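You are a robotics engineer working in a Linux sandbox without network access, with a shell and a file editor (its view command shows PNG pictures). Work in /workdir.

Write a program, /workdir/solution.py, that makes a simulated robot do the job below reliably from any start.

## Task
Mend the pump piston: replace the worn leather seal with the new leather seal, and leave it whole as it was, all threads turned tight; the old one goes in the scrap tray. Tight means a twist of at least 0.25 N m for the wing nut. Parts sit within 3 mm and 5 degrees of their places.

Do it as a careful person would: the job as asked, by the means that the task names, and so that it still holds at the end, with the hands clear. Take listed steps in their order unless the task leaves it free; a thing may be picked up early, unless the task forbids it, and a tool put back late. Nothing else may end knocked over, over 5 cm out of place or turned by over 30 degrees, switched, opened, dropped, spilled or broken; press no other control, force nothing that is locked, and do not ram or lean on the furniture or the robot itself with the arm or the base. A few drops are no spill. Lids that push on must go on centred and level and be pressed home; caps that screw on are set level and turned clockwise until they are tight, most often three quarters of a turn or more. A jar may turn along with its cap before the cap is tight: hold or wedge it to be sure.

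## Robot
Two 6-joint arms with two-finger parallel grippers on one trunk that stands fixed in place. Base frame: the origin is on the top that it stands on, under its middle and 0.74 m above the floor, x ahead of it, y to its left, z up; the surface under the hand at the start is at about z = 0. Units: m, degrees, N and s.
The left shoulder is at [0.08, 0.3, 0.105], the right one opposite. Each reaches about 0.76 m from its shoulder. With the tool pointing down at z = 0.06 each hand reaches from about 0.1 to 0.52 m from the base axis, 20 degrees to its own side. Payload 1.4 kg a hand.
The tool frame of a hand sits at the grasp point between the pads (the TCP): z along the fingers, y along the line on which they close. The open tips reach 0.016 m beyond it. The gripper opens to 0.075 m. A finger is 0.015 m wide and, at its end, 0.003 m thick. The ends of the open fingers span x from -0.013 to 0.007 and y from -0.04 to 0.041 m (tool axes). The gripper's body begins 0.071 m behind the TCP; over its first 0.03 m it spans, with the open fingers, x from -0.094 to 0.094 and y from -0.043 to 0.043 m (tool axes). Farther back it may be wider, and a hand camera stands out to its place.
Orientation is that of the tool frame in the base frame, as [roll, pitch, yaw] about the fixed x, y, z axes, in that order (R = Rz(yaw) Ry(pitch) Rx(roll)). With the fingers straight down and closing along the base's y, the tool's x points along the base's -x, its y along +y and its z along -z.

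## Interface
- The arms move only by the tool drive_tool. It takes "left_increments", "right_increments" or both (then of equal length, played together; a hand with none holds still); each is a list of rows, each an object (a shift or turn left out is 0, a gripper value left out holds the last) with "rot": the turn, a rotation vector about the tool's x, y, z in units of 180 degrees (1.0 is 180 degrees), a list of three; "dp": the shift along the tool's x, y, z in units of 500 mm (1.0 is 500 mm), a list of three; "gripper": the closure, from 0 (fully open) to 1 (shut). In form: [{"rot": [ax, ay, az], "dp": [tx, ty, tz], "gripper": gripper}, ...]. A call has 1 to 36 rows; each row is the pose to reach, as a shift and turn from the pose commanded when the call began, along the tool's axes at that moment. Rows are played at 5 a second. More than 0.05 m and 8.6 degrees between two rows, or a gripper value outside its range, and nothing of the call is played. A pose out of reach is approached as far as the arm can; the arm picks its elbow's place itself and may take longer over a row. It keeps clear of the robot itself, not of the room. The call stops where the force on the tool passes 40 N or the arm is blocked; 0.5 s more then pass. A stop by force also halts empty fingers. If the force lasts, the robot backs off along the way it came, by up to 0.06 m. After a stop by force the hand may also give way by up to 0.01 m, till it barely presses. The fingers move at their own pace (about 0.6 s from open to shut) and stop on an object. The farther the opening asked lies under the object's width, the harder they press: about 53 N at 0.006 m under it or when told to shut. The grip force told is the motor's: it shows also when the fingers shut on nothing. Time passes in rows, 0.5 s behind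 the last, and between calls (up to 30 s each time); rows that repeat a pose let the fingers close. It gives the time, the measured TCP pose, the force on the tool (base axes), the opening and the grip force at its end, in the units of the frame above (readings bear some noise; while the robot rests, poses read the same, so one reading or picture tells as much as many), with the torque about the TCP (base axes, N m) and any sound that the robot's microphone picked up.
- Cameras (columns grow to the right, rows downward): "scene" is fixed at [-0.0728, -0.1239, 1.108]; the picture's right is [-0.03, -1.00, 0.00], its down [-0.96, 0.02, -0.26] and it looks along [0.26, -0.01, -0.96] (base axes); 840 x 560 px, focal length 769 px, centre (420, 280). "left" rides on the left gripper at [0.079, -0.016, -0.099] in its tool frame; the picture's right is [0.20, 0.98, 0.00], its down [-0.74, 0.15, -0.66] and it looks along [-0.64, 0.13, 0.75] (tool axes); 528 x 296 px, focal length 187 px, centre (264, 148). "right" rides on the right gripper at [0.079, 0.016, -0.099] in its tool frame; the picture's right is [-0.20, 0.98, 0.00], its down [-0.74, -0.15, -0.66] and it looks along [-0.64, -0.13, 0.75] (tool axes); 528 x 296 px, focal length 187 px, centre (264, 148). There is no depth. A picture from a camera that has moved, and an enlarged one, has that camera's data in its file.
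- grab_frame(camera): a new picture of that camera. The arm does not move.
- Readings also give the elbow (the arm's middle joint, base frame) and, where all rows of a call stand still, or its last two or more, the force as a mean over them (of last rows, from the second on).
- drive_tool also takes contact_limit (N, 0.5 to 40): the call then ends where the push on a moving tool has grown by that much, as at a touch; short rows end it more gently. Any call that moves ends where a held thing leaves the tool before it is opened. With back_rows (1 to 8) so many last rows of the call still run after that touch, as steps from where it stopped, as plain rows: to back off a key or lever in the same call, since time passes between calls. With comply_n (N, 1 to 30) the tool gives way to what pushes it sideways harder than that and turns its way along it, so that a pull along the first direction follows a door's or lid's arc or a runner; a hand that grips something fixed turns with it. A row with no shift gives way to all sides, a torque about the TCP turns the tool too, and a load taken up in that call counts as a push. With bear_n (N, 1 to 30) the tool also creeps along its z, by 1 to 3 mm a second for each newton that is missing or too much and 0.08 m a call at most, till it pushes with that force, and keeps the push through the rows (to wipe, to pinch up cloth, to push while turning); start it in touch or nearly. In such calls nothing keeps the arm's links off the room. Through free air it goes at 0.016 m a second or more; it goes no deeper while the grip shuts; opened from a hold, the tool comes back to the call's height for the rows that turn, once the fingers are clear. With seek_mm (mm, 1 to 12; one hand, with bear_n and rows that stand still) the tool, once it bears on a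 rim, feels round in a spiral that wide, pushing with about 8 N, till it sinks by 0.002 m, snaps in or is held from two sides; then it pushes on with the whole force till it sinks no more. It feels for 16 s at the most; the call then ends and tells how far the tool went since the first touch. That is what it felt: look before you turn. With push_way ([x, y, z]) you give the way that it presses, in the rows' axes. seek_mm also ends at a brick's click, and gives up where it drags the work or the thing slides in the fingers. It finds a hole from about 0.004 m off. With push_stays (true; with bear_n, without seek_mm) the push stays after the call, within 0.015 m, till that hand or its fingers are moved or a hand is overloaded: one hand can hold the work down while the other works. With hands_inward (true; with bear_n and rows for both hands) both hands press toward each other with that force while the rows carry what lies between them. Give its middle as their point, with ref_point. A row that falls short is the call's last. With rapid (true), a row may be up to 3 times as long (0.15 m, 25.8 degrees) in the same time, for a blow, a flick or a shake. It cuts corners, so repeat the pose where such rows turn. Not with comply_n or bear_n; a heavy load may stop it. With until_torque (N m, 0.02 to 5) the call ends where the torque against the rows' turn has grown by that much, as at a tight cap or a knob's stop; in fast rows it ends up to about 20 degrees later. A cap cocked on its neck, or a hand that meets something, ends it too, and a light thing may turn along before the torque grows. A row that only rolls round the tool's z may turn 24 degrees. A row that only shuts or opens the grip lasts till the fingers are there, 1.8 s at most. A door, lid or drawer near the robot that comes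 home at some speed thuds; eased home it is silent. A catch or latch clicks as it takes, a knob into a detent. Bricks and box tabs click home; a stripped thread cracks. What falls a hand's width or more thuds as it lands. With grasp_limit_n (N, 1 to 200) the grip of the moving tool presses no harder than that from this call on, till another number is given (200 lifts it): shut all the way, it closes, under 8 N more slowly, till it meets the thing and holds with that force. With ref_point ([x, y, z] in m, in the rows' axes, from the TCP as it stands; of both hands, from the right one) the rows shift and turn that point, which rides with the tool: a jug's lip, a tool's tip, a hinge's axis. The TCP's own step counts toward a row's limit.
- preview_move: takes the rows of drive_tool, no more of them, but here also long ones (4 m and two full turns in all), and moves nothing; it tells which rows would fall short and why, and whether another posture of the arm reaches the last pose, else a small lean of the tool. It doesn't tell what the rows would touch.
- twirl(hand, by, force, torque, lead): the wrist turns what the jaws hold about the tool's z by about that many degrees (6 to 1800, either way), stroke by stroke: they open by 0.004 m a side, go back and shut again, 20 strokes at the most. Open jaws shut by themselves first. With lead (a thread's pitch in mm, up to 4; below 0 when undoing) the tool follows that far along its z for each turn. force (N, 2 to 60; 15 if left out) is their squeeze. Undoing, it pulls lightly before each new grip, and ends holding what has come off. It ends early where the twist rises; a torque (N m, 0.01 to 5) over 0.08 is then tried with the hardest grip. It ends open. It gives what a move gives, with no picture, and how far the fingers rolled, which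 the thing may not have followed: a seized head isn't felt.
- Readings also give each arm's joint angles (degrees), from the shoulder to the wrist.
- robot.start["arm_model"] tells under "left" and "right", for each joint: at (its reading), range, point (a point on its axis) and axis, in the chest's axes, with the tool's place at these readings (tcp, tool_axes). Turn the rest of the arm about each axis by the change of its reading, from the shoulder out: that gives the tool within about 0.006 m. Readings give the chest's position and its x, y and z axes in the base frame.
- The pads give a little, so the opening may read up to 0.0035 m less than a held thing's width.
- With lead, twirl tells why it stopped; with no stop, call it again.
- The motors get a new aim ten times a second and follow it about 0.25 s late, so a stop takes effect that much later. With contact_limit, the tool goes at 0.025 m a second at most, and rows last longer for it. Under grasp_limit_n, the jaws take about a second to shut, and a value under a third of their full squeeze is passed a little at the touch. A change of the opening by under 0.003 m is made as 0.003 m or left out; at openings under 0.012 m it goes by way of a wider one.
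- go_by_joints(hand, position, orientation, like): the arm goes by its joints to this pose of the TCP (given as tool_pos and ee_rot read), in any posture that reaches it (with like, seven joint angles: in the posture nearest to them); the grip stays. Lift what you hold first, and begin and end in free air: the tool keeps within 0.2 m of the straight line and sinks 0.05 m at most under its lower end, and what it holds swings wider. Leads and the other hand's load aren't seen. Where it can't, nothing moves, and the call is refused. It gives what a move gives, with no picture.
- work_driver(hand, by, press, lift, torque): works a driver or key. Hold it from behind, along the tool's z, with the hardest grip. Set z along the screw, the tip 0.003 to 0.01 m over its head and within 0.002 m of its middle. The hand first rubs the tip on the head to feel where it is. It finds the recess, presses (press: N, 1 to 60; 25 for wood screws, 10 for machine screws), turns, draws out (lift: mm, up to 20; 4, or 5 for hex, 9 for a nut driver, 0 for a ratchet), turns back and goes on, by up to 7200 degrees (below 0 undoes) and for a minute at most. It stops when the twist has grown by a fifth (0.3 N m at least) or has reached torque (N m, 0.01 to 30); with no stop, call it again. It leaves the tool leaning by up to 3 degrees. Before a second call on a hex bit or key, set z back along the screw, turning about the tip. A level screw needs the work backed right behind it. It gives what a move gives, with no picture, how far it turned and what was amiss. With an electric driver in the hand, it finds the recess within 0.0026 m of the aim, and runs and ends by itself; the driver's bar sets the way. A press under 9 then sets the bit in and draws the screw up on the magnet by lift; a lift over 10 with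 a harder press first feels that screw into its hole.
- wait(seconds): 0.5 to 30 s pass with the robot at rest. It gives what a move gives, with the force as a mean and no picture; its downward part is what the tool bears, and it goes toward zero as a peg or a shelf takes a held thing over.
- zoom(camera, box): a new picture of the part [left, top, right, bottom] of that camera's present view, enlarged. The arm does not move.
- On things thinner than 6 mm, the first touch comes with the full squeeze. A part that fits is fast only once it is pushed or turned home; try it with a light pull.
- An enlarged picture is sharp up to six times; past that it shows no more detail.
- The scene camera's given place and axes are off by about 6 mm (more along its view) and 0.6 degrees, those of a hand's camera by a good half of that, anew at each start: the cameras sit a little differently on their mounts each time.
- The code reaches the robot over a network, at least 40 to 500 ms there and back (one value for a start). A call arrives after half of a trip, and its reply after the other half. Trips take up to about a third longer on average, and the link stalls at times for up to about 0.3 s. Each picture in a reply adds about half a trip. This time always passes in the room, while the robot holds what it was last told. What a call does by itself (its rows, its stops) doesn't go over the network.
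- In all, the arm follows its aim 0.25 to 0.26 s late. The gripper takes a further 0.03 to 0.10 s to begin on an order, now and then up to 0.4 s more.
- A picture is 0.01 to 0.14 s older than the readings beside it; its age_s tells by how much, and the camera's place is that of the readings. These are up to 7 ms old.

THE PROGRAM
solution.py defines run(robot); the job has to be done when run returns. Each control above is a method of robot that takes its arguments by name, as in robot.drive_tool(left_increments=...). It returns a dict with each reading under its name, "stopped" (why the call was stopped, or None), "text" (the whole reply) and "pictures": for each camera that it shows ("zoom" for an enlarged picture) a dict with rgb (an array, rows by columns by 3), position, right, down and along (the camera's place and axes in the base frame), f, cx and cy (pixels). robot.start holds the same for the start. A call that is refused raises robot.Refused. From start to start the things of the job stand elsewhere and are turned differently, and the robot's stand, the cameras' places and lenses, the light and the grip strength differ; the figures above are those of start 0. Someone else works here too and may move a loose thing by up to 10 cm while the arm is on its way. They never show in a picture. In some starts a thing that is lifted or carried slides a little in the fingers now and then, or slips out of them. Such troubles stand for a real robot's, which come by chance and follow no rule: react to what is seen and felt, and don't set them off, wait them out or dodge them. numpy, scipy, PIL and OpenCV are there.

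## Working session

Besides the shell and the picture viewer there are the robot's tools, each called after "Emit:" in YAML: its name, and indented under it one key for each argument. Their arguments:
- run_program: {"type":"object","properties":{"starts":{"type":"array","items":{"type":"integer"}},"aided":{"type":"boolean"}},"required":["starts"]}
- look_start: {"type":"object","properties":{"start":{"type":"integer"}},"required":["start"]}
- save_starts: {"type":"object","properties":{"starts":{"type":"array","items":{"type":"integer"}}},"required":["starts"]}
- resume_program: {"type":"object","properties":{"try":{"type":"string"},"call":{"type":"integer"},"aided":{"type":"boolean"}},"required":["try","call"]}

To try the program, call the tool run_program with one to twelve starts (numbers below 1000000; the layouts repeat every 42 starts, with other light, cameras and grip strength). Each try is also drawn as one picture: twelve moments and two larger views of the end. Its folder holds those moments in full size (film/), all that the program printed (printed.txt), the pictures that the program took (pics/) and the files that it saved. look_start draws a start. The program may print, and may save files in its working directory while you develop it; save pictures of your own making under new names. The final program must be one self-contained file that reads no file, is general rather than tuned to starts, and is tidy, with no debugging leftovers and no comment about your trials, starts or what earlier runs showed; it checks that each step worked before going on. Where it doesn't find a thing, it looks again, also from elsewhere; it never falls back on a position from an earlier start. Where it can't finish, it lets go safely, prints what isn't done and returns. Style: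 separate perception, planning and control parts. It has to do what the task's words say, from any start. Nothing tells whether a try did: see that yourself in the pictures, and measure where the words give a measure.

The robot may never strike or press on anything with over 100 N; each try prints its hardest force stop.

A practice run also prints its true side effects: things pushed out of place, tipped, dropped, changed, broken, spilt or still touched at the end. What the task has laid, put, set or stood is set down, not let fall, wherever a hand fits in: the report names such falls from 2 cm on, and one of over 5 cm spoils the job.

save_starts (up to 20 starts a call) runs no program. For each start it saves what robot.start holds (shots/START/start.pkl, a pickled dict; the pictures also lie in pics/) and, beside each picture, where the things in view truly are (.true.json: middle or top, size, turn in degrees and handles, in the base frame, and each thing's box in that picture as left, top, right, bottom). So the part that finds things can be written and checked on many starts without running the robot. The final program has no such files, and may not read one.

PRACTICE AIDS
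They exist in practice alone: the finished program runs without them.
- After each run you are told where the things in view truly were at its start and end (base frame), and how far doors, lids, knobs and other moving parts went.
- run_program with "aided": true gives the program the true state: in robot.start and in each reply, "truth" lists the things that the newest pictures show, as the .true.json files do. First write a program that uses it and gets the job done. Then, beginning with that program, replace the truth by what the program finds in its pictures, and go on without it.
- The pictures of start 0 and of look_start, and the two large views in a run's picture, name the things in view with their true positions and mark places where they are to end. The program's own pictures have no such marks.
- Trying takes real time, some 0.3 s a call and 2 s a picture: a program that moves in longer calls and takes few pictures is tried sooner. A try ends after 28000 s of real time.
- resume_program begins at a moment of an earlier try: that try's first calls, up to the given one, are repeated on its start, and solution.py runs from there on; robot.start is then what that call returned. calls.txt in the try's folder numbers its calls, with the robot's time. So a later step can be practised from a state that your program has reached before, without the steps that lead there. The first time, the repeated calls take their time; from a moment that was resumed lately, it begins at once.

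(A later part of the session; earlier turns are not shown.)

```bash
cd /workdir && cat src/60_planning.py src/70_control.py
```

```text
# ======================================================================== planning

JOINT_MARGIN = 2.5 * DEG
LINK_RADIUS = 40 * MM
LIFT_OFF = 8 * MM
HOVER = 55 * MM
NUT_PITCH = 10 * DEG
PITCHES = np.array([0, 8, 15, 22, 29, 35]) * DEG


class Bench:
    """What is known to stand where."""

    def __init__(self):
        self.poses = {}
        self.lost = set()
        self.views = []

    def rod(self, height=0.0):
        return self.poses[PISTON][:3, 3] + UP * height

    def height_of(self, part):
        return self.poses[part][2, 3] - self.rod()[2]

    def stack(self):
        """The parts that are on the rod, from the lowest up."""
        parts = [thing for thing, pose in self.poses.items() if isinstance(thing, Part)
                 and np.linalg.norm((pose[:3, 3] - self.rod())[:2]) < 10 * MM]
        return sorted(parts, key=self.height_of)

    def is_seated(self, part):
        return part in self.stack() and abs(self.height_of(part) - part.seat) < 2 * MM

    def is_in_tray(self, part):
        if part not in self.poses:
            return False
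        place = apply(inverse(self.poses[TRAY]), self.poses[part][:3, 3])
        return bool((np.abs(place) < np.array([32, 42, 18]) * MM).all())

    def piston_shape(self, without=()):
        """The piston with the parts that are on it, in its own frame."""
        origin = inverse(self.poses[PISTON])
        return Group([PISTON.shape, *((part.shape, origin @ self.poses[part])
                                      for part in self.stack() if part not in without)])

    def stand(self, thing, pose):
        """Notes a thing as standing upright."""
        self.poses[thing] = frame(turn_z(heading(pose[:3, 0])), pose[:3, 3])

    def shape(self, without=()):
        return Group([(thing.shape, pose) for thing, pose in self.poses.items() if thing not in without])

    def cover(self, thing):
        """The other things, as far as they can hide the given one or be taken for it."""
        walls = [(TRAY_WALLS, self.poses[TRAY])] if isinstance(thing, Part) and TRAY in self.poses else []
        return Group([self.shape(without=[thing, TRAY, *self.lost]), *walls])

    def is_bare(self, spot, radius):
        """Whether some view has shown nothing but table around a spot."""
        points = spot + rounds((0, 0), (radius / MM / 2, 0), (radius / MM, 0))
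        return any(np.percentile(view.likeness(GREEN, points), 5) > 0.35 for view in self.views)


def arm_shape(arm, joints):
    points, tool = arm.chain.walk(joints)[1], arm.model.pose(joints)
    links = [(Tube(0, 50, -40, np.linalg.norm(end - start) / MM + 40),
              frame(turn_between(UP, end - start), start)) for start, end in zip(points[1:3], points[2:4])]
    return Group([*links, *((Block(corners), tool) for corners in hand_blocks(OPEN))])


def stowed_joints(arm):
    """The posture in which an arm is out of the way, swung to its own side."""
    return np.array([80 * np.sign(arm.chain.base[1] * arm.chain.axes[0, 2]), -28, 105, 74, 90, 0]) * DEG


def fixtures(arms):
    """The camera's post and the arms' feet."""
    return Group([Tube(0, 60, 0, 400),
                  *((Tube(0, 60, 0, 150), frame(None, arm.chain.base * [1, 1, 0])) for arm in arms)])


def clearance(arm, path, obstacles, gap, load=None):
    """For each set of joint angles, how far the arm and its load stay from the obstacles."""
    points = hand_points(round(gap, 2))
    points = points if load is None else np.vstack([points, load])
    shares = np.linspace(0, 1, 6)[:, None]
    hands, links = [], []
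    for joints in path:
        pivots = arm.chain.walk(joints + arm.model.errors[:6])[1]
        hands.append(apply(arm.model.pose(joints), points))
        links.append(np.vstack([pivots[2] + (pivots[1] - pivots[2]) * shares / 2,
                                pivots[2] + (pivots[3] - pivots[2]) * shares]))
    near_hand = obstacles.distance(np.vstack(hands)).reshape(len(path), -1).min(1)
    near_links = obstacles.distance(np.vstack(links)).reshape(len(path), -1).min(1)
    return np.minimum(near_hand, near_links - LINK_RADIUS)


def ease(arm, poses, obstacles, gap, margin=4 * MM):
    """How easily the tool takes all of some poses: 1 at best, below 0 where it cannot."""
    path = [arm.model.joints(pose) for pose in poses]
    room = min(map(arm.chain.room, path)) - JOINT_MARGIN
    if room < 0:
        return -1.0
    spare = clearance(arm, path, obstacles, gap).min() - margin
    return min(room / (8 * DEG), spare / (20 * MM), 1.0)


def bearing(arm, position):
    return heading(position - arm.chain.base)


def tool_at(position, yaw, grip):
    return frame(turn_z(yaw), position) @ inverse(grip)


@dataclass
class Station:
    """A place where a part is taken or left, with the way straight up from it that has to be free.
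    yaws are the only headings allowed, if the part is not round."""

    position: np.ndarray
    rise: float
    obstacles: Shape
    yaws: list = None


def best_yaw(arm, part, grip, station):
    """The easiest heading of the hand at a station, as (merit, yaw)."""
    ahead = bearing(arm, station.position)
    options = []
    for yaw in station.yaws or ahead + np.arange(-90, 91, 15) * DEG:
        poses = [tool_at(station.position + UP * height, yaw, grip) for height in (0, station.rise)]
        merit = ease(arm, poses, station.obstacles, part.opening)
        options.append((merit * (1 - 0.2 * abs(wrap(yaw - ahead))) if merit > 0 else merit, yaw))
    return max(options)


def steadiness(arm, position):
    """From 1 down: the farther out the arm works, the more it sags and strays."""
    return float(np.clip((0.62 - np.linalg.norm((position - arm.chain.base)[:2])) / 0.2, 0.1, 1.0))


def plan_carry(arm, part, source, goal, pitches=PITCHES):
    """The fingers' lean that serves best at both ends of a carry, as (merit, pitch)."""
    options = [(-1.0, 0.0)]
    for pitch in pitches:
        merit = min(best_yaw(arm, part, grip_of(part, pitch), station)[0] for station in (source, goal))
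        if merit > 0:
            merit = np.sqrt(merit) * (1 - 1.2 * pitch)
            merit *= min(steadiness(arm, station.position) for station in (source, goal))
        options.append((merit, pitch))
    return max(options)


def leaned(arm, pose, pivot, angle):
    """A pose tipped about a pivot, so that the fingers point farther out from the arm's base."""
    rotation = turn(np.cross(along(bearing(arm, pivot)), UP) * angle)
    return frame(rotation, pivot) @ shifted(pose, -pivot)


def turning_pose(arm, position, yaw, grip):
    """The tool's pose on the nut, leaning out just as far as the wrist's range demands."""
    upright = pose = tool_at(position, yaw, grip)
    lean = 0.0
    for _ in range(4):
        joints = arm.model.joints(pose)
        excess = 5 * DEG if joints is None else joints[3] - arm.chain.limits[3, 1] + JOINT_MARGIN
        lean = np.clip(lean + excess / 1.1, 0, 14 * DEG)
        pose = leaned(arm, upright, position + UP * WING_TIPS, lean)
    return pose


def strain_at_nut(arm, rod):
    """How far the hand has to lean for half turns of the nut; infinite where it cannot make them."""
    grip = grip_of(NUT, NUT_PITCH)
    poses = [turning_pose(arm, rod + UP * ROD_TOP, bearing(arm, rod) + swing, grip)
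             for swing in np.linspace(-90, 90, 7) * DEG]
    if min(arm.chain.room(arm.model.joints(pose)) for pose in poses) < JOINT_MARGIN / 2:
        return np.inf
    return max(angle_between((pose @ grip)[:3, 2], UP) for pose in poses)


def viewpoint(arm, target, aside, distance, obstacles, margin=25 * MM):
    """The steepest safe pose from which the hand's camera sees a target clear of the fingers,
    and to one side of what they hold."""
    rotation = turn_z(bearing(arm, target) + aside) @ DOWNWARD
    sideways = (0.5, -0.5) if arm.part else (-arm.mount[1, 3] / distance,)
    for lean, side in itertools.product(np.arange(0, 50, 5) * DEG, sideways):
        sight = unit([-0.38, side, 1.0]) * distance
        pose = leaned(arm, frame(rotation, target - rotation @ (arm.mount[:3, 3] + sight)), target, lean)
        if pose[2, 3] > 65 * MM and ease(arm, [pose], obstacles, OPEN, margin) > 0:
            return pose
    return None


def joint_line(start, end):
    """Steps of joint angles from start to end, at a pace that suits a row each."""
    longest = np.abs((end - start) * [1.3, 1.3, 1.1, 1, 1, 1]).max()
    return list(np.linspace(start, end, int(np.ceil(longest / (7 * DEG))) + 1)[1:])


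def plan_transit(arm, goal, obstacles, gap, load=None):
    """A path of joint angles to the goal's, raised at the shoulder no more than it takes."""
    start = arm.joints
    obstacles = Group([obstacles, box((-2000, 2000), (-2000, 2000), (-500, 0))])
    ends = clearance(arm, [start, goal], obstacles, gap, load)
    wanted = 25 * MM if len(arm.model.sightings) < 3 else 14 * MM
    lifts = sorted(itertools.product((0, 5, 10, 17, 26, 38), repeat=2), key=sum)
    best = (-np.inf, None)
    for first, last in lifts:
        corners = [start, start - np.eye(6)[1] * first * DEG, goal - np.eye(6)[1] * last * DEG, goal]
        path = [row for a, b in zip(corners, corners[1:]) for row in joint_line(a, b)] or [goal]
        tips = np.array([arm.model.pose(joints)[:3, 3] for joints in [start, *path]])
        allowed = [end - 2 * MM + 0.15 * np.linalg.norm(tips[1:] - tip, axis=1)
                   for end, tip in zip(ends, tips[[0, -1]])]
        spare = (clearance(arm, path, obstacles, gap, load) - np.minimum(np.minimum(*allowed), wanted)).min()
        if spare >= 0:
            return path
        best = max(best, (spare, path), key=lambda option: option[0])
    return best[1] if best[0] > -wanted / 2 else None


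def parking_spots(bench, arm, part, obstacles):
    """Bare places near the rod where a part can wait for an arm, the handiest first."""
    steps = np.arange(-0.28, 0.281, 0.02)
    spots = np.array(list(itertools.product(steps, steps, [0.0]))) + bench.rod() * [1, 1, 0]
    spots = spots[obstacles.distance(spots + UP * 8 * MM) > part.radius + 40 * MM]
    out = np.linalg.norm((spots - arm.chain.base)[:, :2], axis=1)
    cost = np.linalg.norm(spots - bench.rod(), axis=1) + 1.5 * np.maximum(np.abs(out - 0.31) - 0.05, 0)
    grip = grip_of(part, 15 * DEG)
    for spot in spots[np.argsort(cost)]:
        if bench.is_bare(spot, part.radius + 20 * MM):
            if ease(arm, [tool_at(spot, bearing(arm, spot), grip)], obstacles, part.opening) > 0.8:
                yield spot


def tray_stations(bench, arm, obstacles):
    """Places on the tray's floor for the worn seal, from the middle toward the arm."""
    tray = bench.poses[TRAY]
    walls = Group([obstacles, (TRAY_WALLS, tray)])
    toward = np.clip(tray[:3, :3].T @ -along(bearing(arm, tray[:3, 3])) * 25, [-10, -18, 0], [10, 18, 0]) * MM
    return [Station(apply(tray, toward * share + UP * TRAY_FLOOR), 40 * MM, walls) for share in (0, 0.5, 1)]


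# ======================================================================== control

class Setback(Exception):
    """A step did not work out."""


def by_way(way):
    """Indexes a table that has a row for each way of turning and a column for each joint."""
    return (way > 0).astype(int), np.arange(6)


class Arm:
    """One arm. Its joints are soft and stick, so commands lead the motion by the friction."""

    FRICTION = np.array([[0.4, 1.15, 1.2, 1.15, 1.15, 1.0], [0.4, 0.85, 0.85, 1.15, 1.15, 1.0]]) * DEG
    FINE_JOINTS = [1, 3, 4]

    def __init__(self, robot, side):
        self.robot, self.side = robot, side
        self.chain = Chain(robot.start, side)
        self.model = Calibration(self.chain)
        self.readings = robot.start
        self.camera = Camera(robot, side)
        self.mount = inverse(self.read_pose()) @ self.camera.whole.pose
        self.command = None
        self.lead = self.FRICTION.copy()
        self.breakaway = np.full((2, 6), 1.7 * DEG)
        self.part = self.grip = None

    def reading(self, name):
        return self.readings[f"{self.side}_{name}"]

    def read_pose(self):
        rotation = Rotation.from_euler("xyz", self.reading("ee_rot"), degrees=True).as_matrix()
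        return frame(rotation, self.reading("tool_pos"))

    @property
    def joints(self):
        joints = self.chain.joints(self.read_pose())
        return np.radians(self.reading("joint angles"))[Chain.JOINTS] if joints is None else joints

    @property
    def pose(self):
        return self.model.pose(self.joints)

    @property
    def gap(self):
        return self.reading("finger_gap")

    def solve(self, pose):
        joints = self.model.joints(pose)
        if self.chain.room(joints) < 0:
            raise Setback(f"a pose is out of the {self.side} arm's reach")
        return joints

    def within_range(self, joints):
        return np.clip(joints, self.chain.limits[:, 0] + 0.8 * DEG, self.chain.limits[:, 1] - 0.8 * DEG)

    def relax(self):
        """Aims the arm at where it stands: it stops pressing, and its aim is known."""
        joints = self.within_range(self.joints)
        pose = self.chain.pose(joints)
        angles = Rotation.from_matrix(pose[:3, :3]).as_euler("xyz", degrees=True)
        self.readings = self.robot.go_by_joints(hand=self.side, position=pose[:3, 3].tolist(),
                                                orientation=angles.tolist())
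        self.command = joints

    def rows_between(self, start, end, rapid):
        """Joint angles from start to end, in as few rows as the robot accepts."""
        change = difference(self.chain.pose(end), self.chain.pose(start)) / (3 if rapid else 1)
        size = max(np.linalg.norm(change[:3]) / (45 * MM), np.linalg.norm(change[3:]) / (8.3 * DEG))
        return list(np.linspace(start, end, int(size) + 2)[1:])

    def play(self, aims, gap=None, **options):
        """Commands joint angles row by row. Gives the reason if the robot stopped short."""
        if self.command is None:
            self.relax()
        aims = [self.command, *map(self.within_range, aims)]
        aims = [row for start, end in zip(aims, aims[1:])
                for row in self.rows_between(start, end, options.get("rapid"))]
        closure = {} if gap is None else {"gripper": float(np.clip(1 - gap / OPEN, 0, 1))}
        for first in range(0, len(aims), 36):
            origin, rotation, rows = inverse(self.chain.pose(self.command)), np.zeros(3), []
            for self.command in aims[first:first + 36]:
                step = origin @ self.chain.pose(self.command)
                rotation = rotvec_near(step[:3, :3], rotation)
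                rows.append({"dp": (step[:3, 3] / 0.5).tolist(), "rot": (rotation / np.pi).tolist(), **closure})
            self.readings = self.robot.drive_tool(**{f"{self.side}_increments": rows}, **options)
            stopped = self.readings["stopped"]
            if stopped or "out of reach" in self.readings["text"]:
                self.command = None
                return stopped or "out of reach"
        return None

    def glide(self, path, free=True, **options):
        """Follows a path of joint angles. A move through free air also teaches the friction."""
        anchor, way, run, aims = self.joints, np.zeros(6), np.zeros(6), []
        for joints in path:
            step = np.where(np.abs(joints - anchor) > 0.2 * DEG, joints - anchor, 0.0)
            run = np.where(step * run < 0, step, run + step)
            anchor, way = anchor + step, np.sign(run)
            aims.append(joints + way * self.lead[by_way(way)])
        stopped = self.play([*aims, aims[-1], path[-1]], **options)
        if free and not stopped:
            shortfall = (path[-1] - self.joints) * way * (np.abs(run) > 1.5 * DEG)
            self.lead[by_way(way)] += 0.4 * shortfall
            self.lead = np.clip(self.lead, 0.4 * self.FRICTION, 1.6 * self.FRICTION)
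        return stopped

    def straight(self, pose, step=12 * MM):
        """The joint angles along a straight line to a pose."""
        start = self.pose
        change = difference(pose, start)
        count = int(max(np.linalg.norm(change[:3]) / step, np.linalg.norm(change[3:]) / (5 * DEG))) + 1
        return [self.solve(displaced(start, change * (i + 1) / count)) for i in range(count)]

    def trim(self, point, target, tolerance):
        """Nudges a point of the tool frame onto a target, by pulses that just unstick the joints."""
        fine = self.FINE_JOINTS
        for _ in range(8):
            before, pose = self.joints, self.pose
            miss = target - apply(pose, point)
            if np.linalg.norm(miss * [1, 1, 0.5]) < tolerance:
                return True
            jacobian = self.chain.jacobian(before + self.model.errors[:6])
            levers = (jacobian[:3].T + np.cross(jacobian[3:].T, pose[:3, :3] @ point))[fine]
            need = np.zeros(6)
            need[fine] = np.linalg.solve(levers.T, miss)
            need[fine] *= np.linalg.norm(levers * need[fine, None] * [1, 1, 0.5], axis=1) > tolerance / 2
            need = np.clip(need, -0.8 * DEG, 0.8 * DEG)
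            way = np.sign(need)
            side = by_way(way)
            if self.play([before + way * self.breakaway[side] + 1.5 * need, before + need / 2]):
                return False
            shortfall = (need - (self.joints - before)) * way
            self.breakaway[side] = np.clip(self.breakaway[side] + 1.3 * shortfall, 0.9 * DEG, 3 * DEG)
        return False

    def sinking_way(self, position):
        """How a point that the tool carries shifts for each unit that the arm sinks."""
        _, points, axes = self.chain.walk(self.joints + self.model.errors[:6])
        way = np.cross(axes[1], position - points[1])
        return -way / way[2]

    def sink(self, depth):
        """Goes down, or up, by the shoulder alone; the other joints stay stuck and so hold the aim."""
        start = self.joints
        rate = self.chain.jacobian(start)[2, 1]
        return self.glide(np.linspace(start, start - np.eye(6)[1] * depth / rate, 3)[1:], free=False)

    def set_gap(self, gap, **options):
        """Opens or shuts the fingers, while the arm stays where it is and stops pressing."""
        return self.play([self.joints] * 2, gap=gap, **options)

    def shut(self, squeeze):
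        """Closes the fingers and waits until they press with about that force."""
        stopped = self.play([self.joints] * 5, gap=0.0, grasp_limit_n=squeeze)
        for _ in range(4):
            if stopped or self.reading("grasp_force") > 0.55 * squeeze:
                break
            stopped = self.play([self.command], gap=0.0)
        return stopped

    @property
    def load_pose(self):
        return self.pose @ self.grip

    def load_points(self):
        """Points around the held part, in the tool frame."""
        if self.part is None:
            return None
        radius = self.part.radius / MM
        return apply(self.grip, rounds((radius, 0), (radius / 2, 0), (radius, 15)))

    def cover(self):
        """What of the hand and its load stands in its camera's way."""
        load = [(self.part.shape, self.load_pose)] if self.part else []
        return Group([(fingers_shape(self.gap), self.pose), *load])

    def picture(self, points=None):
        """A view from the hand's camera, enlarged onto some points if they are given."""
        return self.camera.picture(self.pose @ self.mount, points)
```

```bash
cd /workdir && cat src/80_skills.py src/85_nut.py
```

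```text
# ======================================================================== skills

class Hand:
    """What one arm can do at the bench, with its camera to guide it."""

    LOOKOUT = np.array([0, -28, 105, 85, 90, 0]) * DEG
    CALIBRATION_VIEWS = [(0, 270), (45, 250), (85, 220), (-85, 220), (-45, 240), (0, 220),
                         (25, 290), (-25, 290), (65, 200), (-65, 200)]

    def __init__(self, arm, other, bench):
        self.arm, self.bench = arm, bench
        self.fixtures = Group([fixtures([arm, other]), arm_shape(other, stowed_joints(other))])
        self.stowed = self.knows_fingers = False

    # ---- moving

    def obstacles(self, without=()):
        """What to keep clear of. The other arm is always stowed while this one works."""
        return Group([self.bench.shape(without), self.fixtures])

    def check(self, stopped):
        """Raises a setback if a move was cut short or the held part is gone."""
        arm = self.arm
        if arm.part and not self.holds(arm.part):
            part, arm.part = arm.part, None
            self.bench.stand(part, arm.load_pose)
            self.bench.lost.add(part)
            raise Setback(f"the {part.name} left the fingers")
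        if stopped:
            raise Setback(f"the {arm.side} arm stopped: {stopped}")

    def holds(self, part):
        return -7 * MM < self.arm.gap - part.width < 3 * MM and self.arm.reading("grasp_force") > 3

    def travel(self, goal, gap=OPEN):
        """Goes around whatever is in the way to a pose, or to a set of joint angles."""
        arm = self.arm
        goal = arm.solve(goal) if goal.ndim == 2 else goal
        path = plan_transit(arm, goal, self.obstacles(), arm.gap if arm.part else gap, arm.load_points())
        if path is None:
            raise Setback(f"the {arm.side} arm finds no free way")
        self.stowed = False
        self.check(arm.glide(path, gap=None if arm.part else gap))

    def slide(self, pose, step=12 * MM, free=False):
        self.check(self.arm.glide(self.arm.straight(pose, step), free))

    def fold(self, joints):
        """Draws the arm in above everything on the bench, to a posture in which it stays there."""
        arm = self.arm
        if arm.model.sightings:
            return self.travel(joints)
        raised = arm.joints if arm.pose[2, 3] > 0.22 else arm.joints - np.eye(6)[1] * 15 * DEG
        corners = [arm.joints, raised, np.r_[arm.joints[0], joints[1:]], joints]
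        self.stowed = False
        self.check(arm.glide([row for a, b in zip(corners, corners[1:]) for row in joint_line(a, b)]))

    def stow(self):
        """Swings the arm out to its side, clear of the bench and of the other arm."""
        if not self.stowed:
            self.fold(stowed_joints(self.arm))
            self.stowed = True

    def clear_of(self, pose, way, distance):
        """A pose shifted some way, by as much of a distance as the arm reaches."""
        arm = self.arm
        poses = [shifted(pose, way * share) for share in np.linspace(distance, 0, 12)]
        return next((p for p in poses if arm.chain.room(arm.model.joints(p)) > JOINT_MARGIN), pose)

    def backed_off(self, pose):
        return self.clear_of(pose, -pose[:3, 2], HOVER)

    def lift(self, height):
        """Raises the held part at least until its foot is that high."""
        arm = self.arm
        self.slide(self.clear_of(shifted(arm.pose, UP * (height - arm.load_pose[2, 3])), UP, 10 * MM))
        for _ in range(3):
            if arm.load_pose[2, 3] < height - MM:
                self.check(arm.sink(arm.load_pose[2, 3] - height - 3 * MM))

    def retreat(self):
        """Gets the hand out of whatever it was doing: empty fingers open, a held part goes up."""
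        arm = self.arm
        arm.relax()
        if arm.part:
            on_rod = np.linalg.norm((arm.load_pose[:3, 3] - self.bench.rod())[:2]) < 40 * MM
            height = ROD_TOP + LIFT_OFF if on_rod else 40 * MM
            if arm.load_pose[2, 3] < height:
                self.lift(height)
        elif arm.pose[2, 3] < 50 * MM or clearance(arm, [arm.joints], self.obstacles(), arm.gap)[0] < 12 * MM:
            arm.set_gap(min(arm.gap + 25 * MM, OPEN))
            self.slide(self.backed_off(arm.pose))

    def view_from_above(self, target, distance, asides=(0, 30, -30, 60, -60)):
        for aside in asides:
            pose = viewpoint(self.arm, target, aside * DEG, distance, self.obstacles())
            if pose is not None:
                self.travel(pose)
                return True
        return False

    # ---- looking

    def calibrate(self):
        """Learns the arm's errors from views of the piston with the wrist turned in many ways."""
        arm = self.arm
        for aside, distance in self.CALIBRATION_VIEWS:
            if len(arm.model.sightings) >= 6 and self.knows_fingers:
                break
            if not self.view_from_above(self.bench.rod(60 * MM), distance * MM, [aside]):
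                continue
            rough = len(arm.model.sightings) < 3
            view = arm.picture() if rough or not self.knows_fingers else self.piston_picture()
            if not self.knows_fingers:
                fingers = sight_fingers(view, arm.pose, arm.gap)
                if fingers.support < 0.75:
                    continue
                arm.mount, self.knows_fingers = inverse(fingers.pose) @ view.pose, True
                view.pose = arm.pose @ arm.mount
            self.see_rod(view, rough=rough)
        if len(arm.model.sightings) < 3:
            raise Setback(f"the {arm.side} hand cannot make out the piston")

    def piston_picture(self):
        return self.arm.picture(apply(self.bench.poses[PISTON], lattice((-55, 55), (-75, 75), (0, 150))))

    def see_rod(self, view, without=(), rough=False):
        """Where the rod's foot is for this arm as it stands, or None. Good views teach the arm."""
        arm, piston = self.arm, self.bench.poses[PISTON]
        fit = sight_piston(view, self.bench.piston_shape(without), piston, arm.cover(), rough)
        if fit.support < 0.5:
            return None
        top = frame(None, UP * ROD_TOP)
        seen = inverse(arm.pose) @ fit.pose @ top
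        if fit.seen > 0.7 and all(np.abs(arm.joints - old).max() > 3 * DEG for old, *_ in arm.model.sightings):
            arm.model.learn(arm.joints, seen, piston @ top)
            view.pose = arm.pose @ arm.mount
        return (arm.pose @ seen)[:3, 3] - UP * ROD_TOP

    def see_on_rod(self, part, heights, yaws=(0.0,)):
        """The rod's foot and the pose of a part on the rod, which is None if it does not show."""
        bench, view = self.bench, self.piston_picture()
        foot = self.see_rod(view, without=[part])
        if foot is None:
            raise Setback("the piston does not show")
        below = bench.piston_shape(without=[part]), frame(bench.poses[PISTON][:3, :3], foot)
        fit = sight_on_rod(view, part, foot, heights, yaws, Group([self.arm.cover(), below]))
        if fit.support < LEAST_SUPPORT:
            return foot, None
        bench.stand(part, frame(fit.pose[:3, :3], bench.rod(fit.pose[2, 3] - foot[2])))
        return foot, fit.pose

    def see_held(self, view=None):
        """Measures how the part lies in the fingers. Tells whether it showed."""
        arm = self.arm
        view = view or arm.picture(surroundings(arm.part, arm.load_pose, 12 * MM))
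        fingers = Group([(fingers_shape(arm.gap), arm.pose)])
        fit = sight_held(view, arm.part, arm.load_pose, arm.pose, fingers)
        if fit.support > LEAST_SUPPORT:
            arm.grip = inverse(arm.pose) @ fit.pose
        return fit.support > LEAST_SUPPORT

    def see_rod_and_held(self):
        """The rod's foot, from a view that also shows how the part lies in the fingers."""
        view = self.piston_picture()
        foot = self.see_rod(view)
        if foot is None or not (self.see_held(view) or self.see_held()):
            raise Setback(f"the rod and the {self.arm.part.name} do not both show")
        return foot

    def see_on_table(self, thing):
        """Looks for a thing where it should be, then all around. Tells whether it showed."""
        arm, bench = self.arm, self.bench
        expected, cover = bench.poses[thing], Group([arm.cover(), bench.cover(thing)])
        pose = None
        if thing is not TRAY:
            pose = sight_standing(arm.picture(surroundings(thing, expected)), thing, expected, cover)
        if pose is None:
            pose = search(arm.picture, thing, expected[:3, 3], 0.16, cover)
        if pose is None:
            bench.lost.add(thing)
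        else:
            bench.lost.discard(thing)
            bench.stand(thing, shifted(pose, -UP * pose[2, 3]) if thing is TRAY else pose)
        return pose is not None

    # ---- taking and leaving

    def station_of(self, part):
        """Where a part is to be taken from."""
        pose = self.bench.poses[part]
        yaws = [heading(pose[:3, 0]) + half for half in (0, np.pi)] if part.symmetry else None
        if part in self.bench.stack():
            return self.rod_station(part, self.bench.height_of(part))
        return Station(pose[:3, 3], 30 * MM, self.obstacles(without=[part]), yaws)

    def rod_station(self, part, height):
        return Station(self.bench.rod(height), max(ROD_TOP - height, 0) + LIFT_OFF,
                       self.obstacles(without=[part, PISTON, *self.bench.stack()]))

    def heading_at(self, part, grip, station):
        merit, yaw = best_yaw(self.arm, part, grip, station)
        if merit < 0:
            raise Setback(f"the {self.arm.side} hand has no room for the {part.name}")
        return yaw

    def close_on(self, part, position, yaw, grip):
        """Goes in along the fingers, and grips a part that stands at a position."""
        arm = self.arm
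        target = tool_at(position, yaw, grip)
        self.slide(shifted(target, UP * 6 * MM), free=True)
        arm.trim(grip[:3, 3], position - arm.sinking_way(position) * 6 * MM, 1.2 * MM)
        for _ in range(3):
            height = (arm.pose @ grip)[2, 3] - position[2]
            if height > 2 * MM:
                self.check(arm.sink(height))
        stopped = arm.shut(part.squeeze)
        if stopped or not self.holds(part):
            arm.set_gap(part.opening)
            self.slide(self.backed_off(target))
            self.bench.lost.add(part)
            raise Setback(f"the fingers missed the {part.name}")
        grip = inverse(arm.pose) @ frame(turn_z(yaw), position)
        arm.part, arm.grip = part, shifted(grip, [0, -grip[1, 3], 0])
        del self.bench.poses[part]

    def take(self, part, pitch):
        """Takes a part off the rod or off the table, and lifts it clear."""
        grip = grip_of(part, pitch)
        for _ in range(4):
            station = self.station_of(part)
            yaw = self.heading_at(part, grip, station)
            self.travel(self.backed_off(tool_at(station.position, yaw, grip)), part.opening)
            if part in self.bench.stack():
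                break
            if not self.see_on_table(part):
                raise Setback(f"the {part.name} is not where it was")
            before, station = station, self.station_of(part)
            if part.symmetry:
                yaw += wrap(station.yaws[0] - yaw, np.pi)
            if np.linalg.norm(station.position - before.position) < 12 * MM:
                break
        self.close_on(part, station.position, yaw, grip)
        self.lift(station.position[2] + station.rise)

    def let_go(self):
        arm = self.arm
        part, arm.part = arm.part, None
        self.bench.stand(part, arm.load_pose)
        self.check(arm.set_gap(min(part.width + 12 * MM, part.opening)))
        self.slide(self.backed_off(arm.pose))

    def lower(self, position, yaw):
        """Brings the held part down until it rests at a position. Tells whether it got there."""
        arm = self.arm
        for press in np.array([2.5, 6.0]) * MM:
            self.slide(tool_at(position - UP * press, yaw, arm.grip), step=7 * MM)
            if arm.load_pose[2, 3] - position[2] < 3.5 * MM:
                return True
        return arm.load_pose[2, 3] - position[2] < 9 * MM

    def set_down(self, station):
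        """Stands the held part on the table or on the tray's floor, and sees it stand there."""
        arm, part = self.arm, self.arm.part
        yaw = self.heading_at(part, arm.grip, station)
        self.travel(self.clear_of(tool_at(station.position + UP * station.rise, yaw, arm.grip), UP, 10 * MM))
        self.see_held()
        if not self.lower(station.position, yaw):
            raise Setback(f"something is in the way of the {part.name}")
        self.let_go()
        if not self.see_on_table(part):
            raise Setback(f"the {part.name} does not show where it was set down")

    def put_down_anyhow(self):
        """Lowers the held part until it touches whatever is below it, and lets go."""
        arm = self.arm
        arm.glide(arm.straight(shifted(arm.pose, -UP * (arm.load_pose[2, 3] + 5 * MM))), False, contact_limit=12)
        self.let_go()

    # ---- the rod

    def line_up(self, yaw):
        """Brings the held part's hole to where it will sink onto the rod's end. Gives the rod's foot."""
        arm = self.arm
        for _ in range(6):
            foot = self.see_rod_and_held()
            hole, end = arm.load_pose[:3, 3], foot + UP * ROD_TOP
            way, height = arm.sinking_way(hole), hole[2] - end[2]
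            miss, tilt = np.linalg.norm(hole + way * height - end), angle_between(arm.load_pose[:3, 2], UP)
            if miss < 0.7 * MM and 0.5 * MM < height < 6 * MM and tilt < 2.5 * DEG:
                break
            target = end - way * 3 * MM
            if np.linalg.norm(target - hole) > 3.5 * MM or tilt > 2 * DEG:
                self.slide(tool_at(target + UP * MM, yaw, arm.grip), free=True)
            arm.trim(arm.grip[:3, 3], target, 0.4 * MM)
        return foot

    def start_on_rod(self, yaw, depth):
        """Gets the held part's hole onto the rod's end, by some depth. Gives the rod's foot."""
        arm, part = self.arm, self.arm.part
        self.travel(self.clear_of(tool_at(self.bench.rod(ROD_TOP + LIFT_OFF), yaw, arm.grip), UP, 10 * MM))
        for _ in range(4):
            foot = self.line_up(yaw)
            self.check(arm.sink(arm.load_pose[2, 3] - foot[2] - ROD_TOP + depth + 2 * MM))
            foot = self.see_rod_and_held()
            offset = arm.load_pose[:3, 3] - foot
            if offset[2] < ROD_TOP - 2 * MM and np.linalg.norm(offset[:2]) < 3 * MM:
                return foot
            self.lift(foot[2] + ROD_TOP + 2 * MM)
        raise Setback(f"the {part.name} does not go onto the rod")

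    def put_on_rod(self):
        """Slides the held part down the rod to its seat, and sees that it lies there."""
        arm, part = self.arm, self.arm.part
        yaw = self.heading_at(part, arm.grip, self.rod_station(part, part.seat))
        foot = self.start_on_rod(yaw, 5 * MM)
        self.lower(foot + UP * part.seat, yaw)
        self.let_go()
        _, pose = self.see_on_rod(part, part.seat + np.array([0, 4, 8]) * MM)
        if pose is None or not self.bench.is_seated(part):
            self.bench.lost.add(part)
            raise Setback(f"the {part.name} is not on its seat")


class NutTurner:
    """Turns the wing nut on the rod by half turns of one hand, which grips it across its wings.

    way is 1 to undo the nut and -1 to do it up."""

    MOST_STROKES = 40
    FREE = ROD_TOP - 4.7 * MM
    TIGHT_TWIST, BINDING_TWIST = 0.6, 0.4  # as the wrist's motor reads them, with its own friction

    def __init__(self, hand, way):
        self.hand, self.arm, self.bench = hand, hand.arm, hand.bench
        self.grip = grip_of(NUT, NUT_PITCH)
        self.way = way
        self.middle = bearing(self.arm, self.bench.rod())
        self.end = self.middle + way * np.pi / 2
        self.foot = self.bench.rod()
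        self.height, self.yaw = ROD_TOP, self.middle

    def pose_at(self, yaw, press=0.0):
        return turning_pose(self.arm, self.foot + UP * (self.height - press), yaw, self.grip)

    def hand_yaw(self):
        return self.middle + wrap(heading((self.arm.pose @ self.grip)[:3, 0]) - self.middle)

    def swing(self, to, step, press=0.0):
        """The joint angles that turn the hand about the rod to a heading."""
        start = self.hand_yaw()
        yaws = np.linspace(start, to, int(abs(to - start) / step) + 2)[1:]
        return [self.arm.solve(self.pose_at(yaw, press)) for yaw in yaws]

    def look(self, heights, yaws):
        self.foot, pose = self.hand.see_on_rod(NUT, heights, yaws)
        if pose is None:
            self.bench.lost.add(NUT)
            raise Setback("the wing nut does not show on the rod")
        self.height = pose[2, 3] - self.foot[2]
        self.yaw += wrap(heading(pose[:3, 0]) - self.yaw, np.pi)

    def approach(self):
        """Brings the open fingers down beside the nut, and sees how it stands."""
        self.height = self.bench.height_of(NUT) + 5 * MM
        pose = self.pose_at(self.middle)
        self.hand.travel(self.hand.backed_off(pose))
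        self.hand.slide(pose, free=True)
        self.yaw = self.middle - self.way * 15 * DEG
        self.look(NUT.seat + np.arange(0, 10, 3) * MM, np.arange(0, 180, 10) * DEG)

    def seize(self):
        """Turns the open hand to the wings and grips them."""
        arm = self.arm
        for _ in range(3):
            self.hand.check(arm.glide(self.swing(self.yaw, 21 * DEG), rapid=True))
            self.look([self.height], [self.yaw])
            if abs(self.hand_yaw() - self.yaw) < 5 * DEG:
                break
        arm.trim(apply(self.grip, UP * WING_TIPS), self.foot + UP * (self.height + WING_TIPS), 1.8 * MM)
        if arm.shut(NUT.squeeze) or not self.hand.holds(NUT):
            raise Setback("the fingers missed the nut's wings")

    def note_turn(self, start):
        """Follows the nut through a turn that the hand has made from a heading."""
        turned_by = self.hand_yaw() - start
        self.yaw += turned_by
        self.height += THREAD_LEAD * turned_by / (2 * np.pi)
        if not self.hand.holds(NUT):
            raise Setback("the wings slid out of the fingers")

    def stroke(self, step, press=0.0, **options):
        """Turns the nut to the end of the hand's swing. Tells whether the twist stopped it."""
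        start = self.hand_yaw()
        stopped = self.arm.glide(self.swing(self.end, step, press), free=False, rapid=step > 8 * DEG, **options)
        self.note_turn(start)
        if stopped and "torque" not in stopped:
            raise Setback(f"the turning hand stopped: {stopped}")
        return bool(stopped)

    def let_go(self):
        self.hand.check(self.arm.set_gap(OPEN))
        self.yaw -= self.way * np.pi

    def lifts_off(self):
        """Pulls lightly at the nut, and takes it clear of the rod if it comes."""
        arm = self.arm
        rest = arm.pose[2, 3]
        held = inverse(arm.pose) @ frame(turn_z(self.yaw), self.foot + UP * self.height)
        self.hand.check(arm.glide([arm.solve(self.pose_at(self.hand_yaw(), -10 * MM))], free=False))
        if arm.pose[2, 3] - rest < 4 * MM:
            return False
        arm.part, arm.grip = NUT, shifted(self.grip, (held[:3, 3] - self.grip[:3, 3]) * [1, 0, 1])
        del self.bench.poses[NUT]
        self.height = ROD_TOP + LIFT_OFF
        self.hand.slide(self.pose_at(self.hand_yaw()))
        self.hand.lift(self.foot[2] + self.height)
        return True

    def unscrew(self):
        self.approach()
        for count in range(self.MOST_STROKES):
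            self.seize()
            self.stroke(21 * DEG if count else 6 * DEG)
            if self.height > self.FREE and self.lifts_off():
                return
            self.let_go()
        raise Setback("the wing nut does not come off")

    def start(self):
        """Sets the held nut on the rod's end and gives it its first turn."""
        arm = self.arm
        self.yaw = self.middle + 30 * DEG
        self.foot = self.hand.start_on_rod(self.yaw, 4 * MM)
        self.height = arm.load_pose[2, 3] - self.foot[2]
        self.grip = arm.grip
        self.stroke(6 * DEG, press=4 * MM)
        self.hand.let_go()

    def wrench(self, twist):
        """Turns the nut on by small steps. Tells whether it withstood a twist before the swing ended."""
        arm, start = self.arm, self.hand_yaw()
        withstood = False
        for aim in np.arange(start - 3 * DEG, self.end - 8 * DEG, -2.5 * DEG):
            self.hand.check(arm.play([arm.solve(self.pose_at(aim))] * 3))
            withstood = -arm.pose[:3, 2] @ arm.reading("ft_torque") > twist
            if withstood or not self.hand.holds(NUT):
                break
        self.note_turn(start)
        return withstood

    def screw_down(self):
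        """Runs the nut down, slows before it seats, and twists it tight.

        Tells whether that worked; it does not where the thread fails to catch, or binds."""
        self.approach()
        for count in range(self.MOST_STROKES):
            self.seize()
            near, loose = self.height < NUT.seat + 2.7 * MM, self.height > self.FREE - MM
            if loose and count > 6:
                break
            step = 3 * DEG if near else 8 * DEG if loose else 21 * DEG
            if self.stroke(step, press=3 * MM * loose, until_torque=0.2 if near else 0.35):
                if self.wrench(self.TIGHT_TWIST if near else self.BINDING_TWIST):
                    self.withdraw()
                    return near and self.bench.is_seated(NUT)
            self.let_go()
        self.withdraw()
        return False

    def withdraw(self):
        """Eases off, lets go of the nut and notes how it stands."""
        self.hand.check(self.arm.play([self.arm.joints]) or self.arm.set_gap(OPEN))
        self.look([self.height], [self.yaw])
        self.hand.slide(self.hand.backed_off(self.arm.pose))
```

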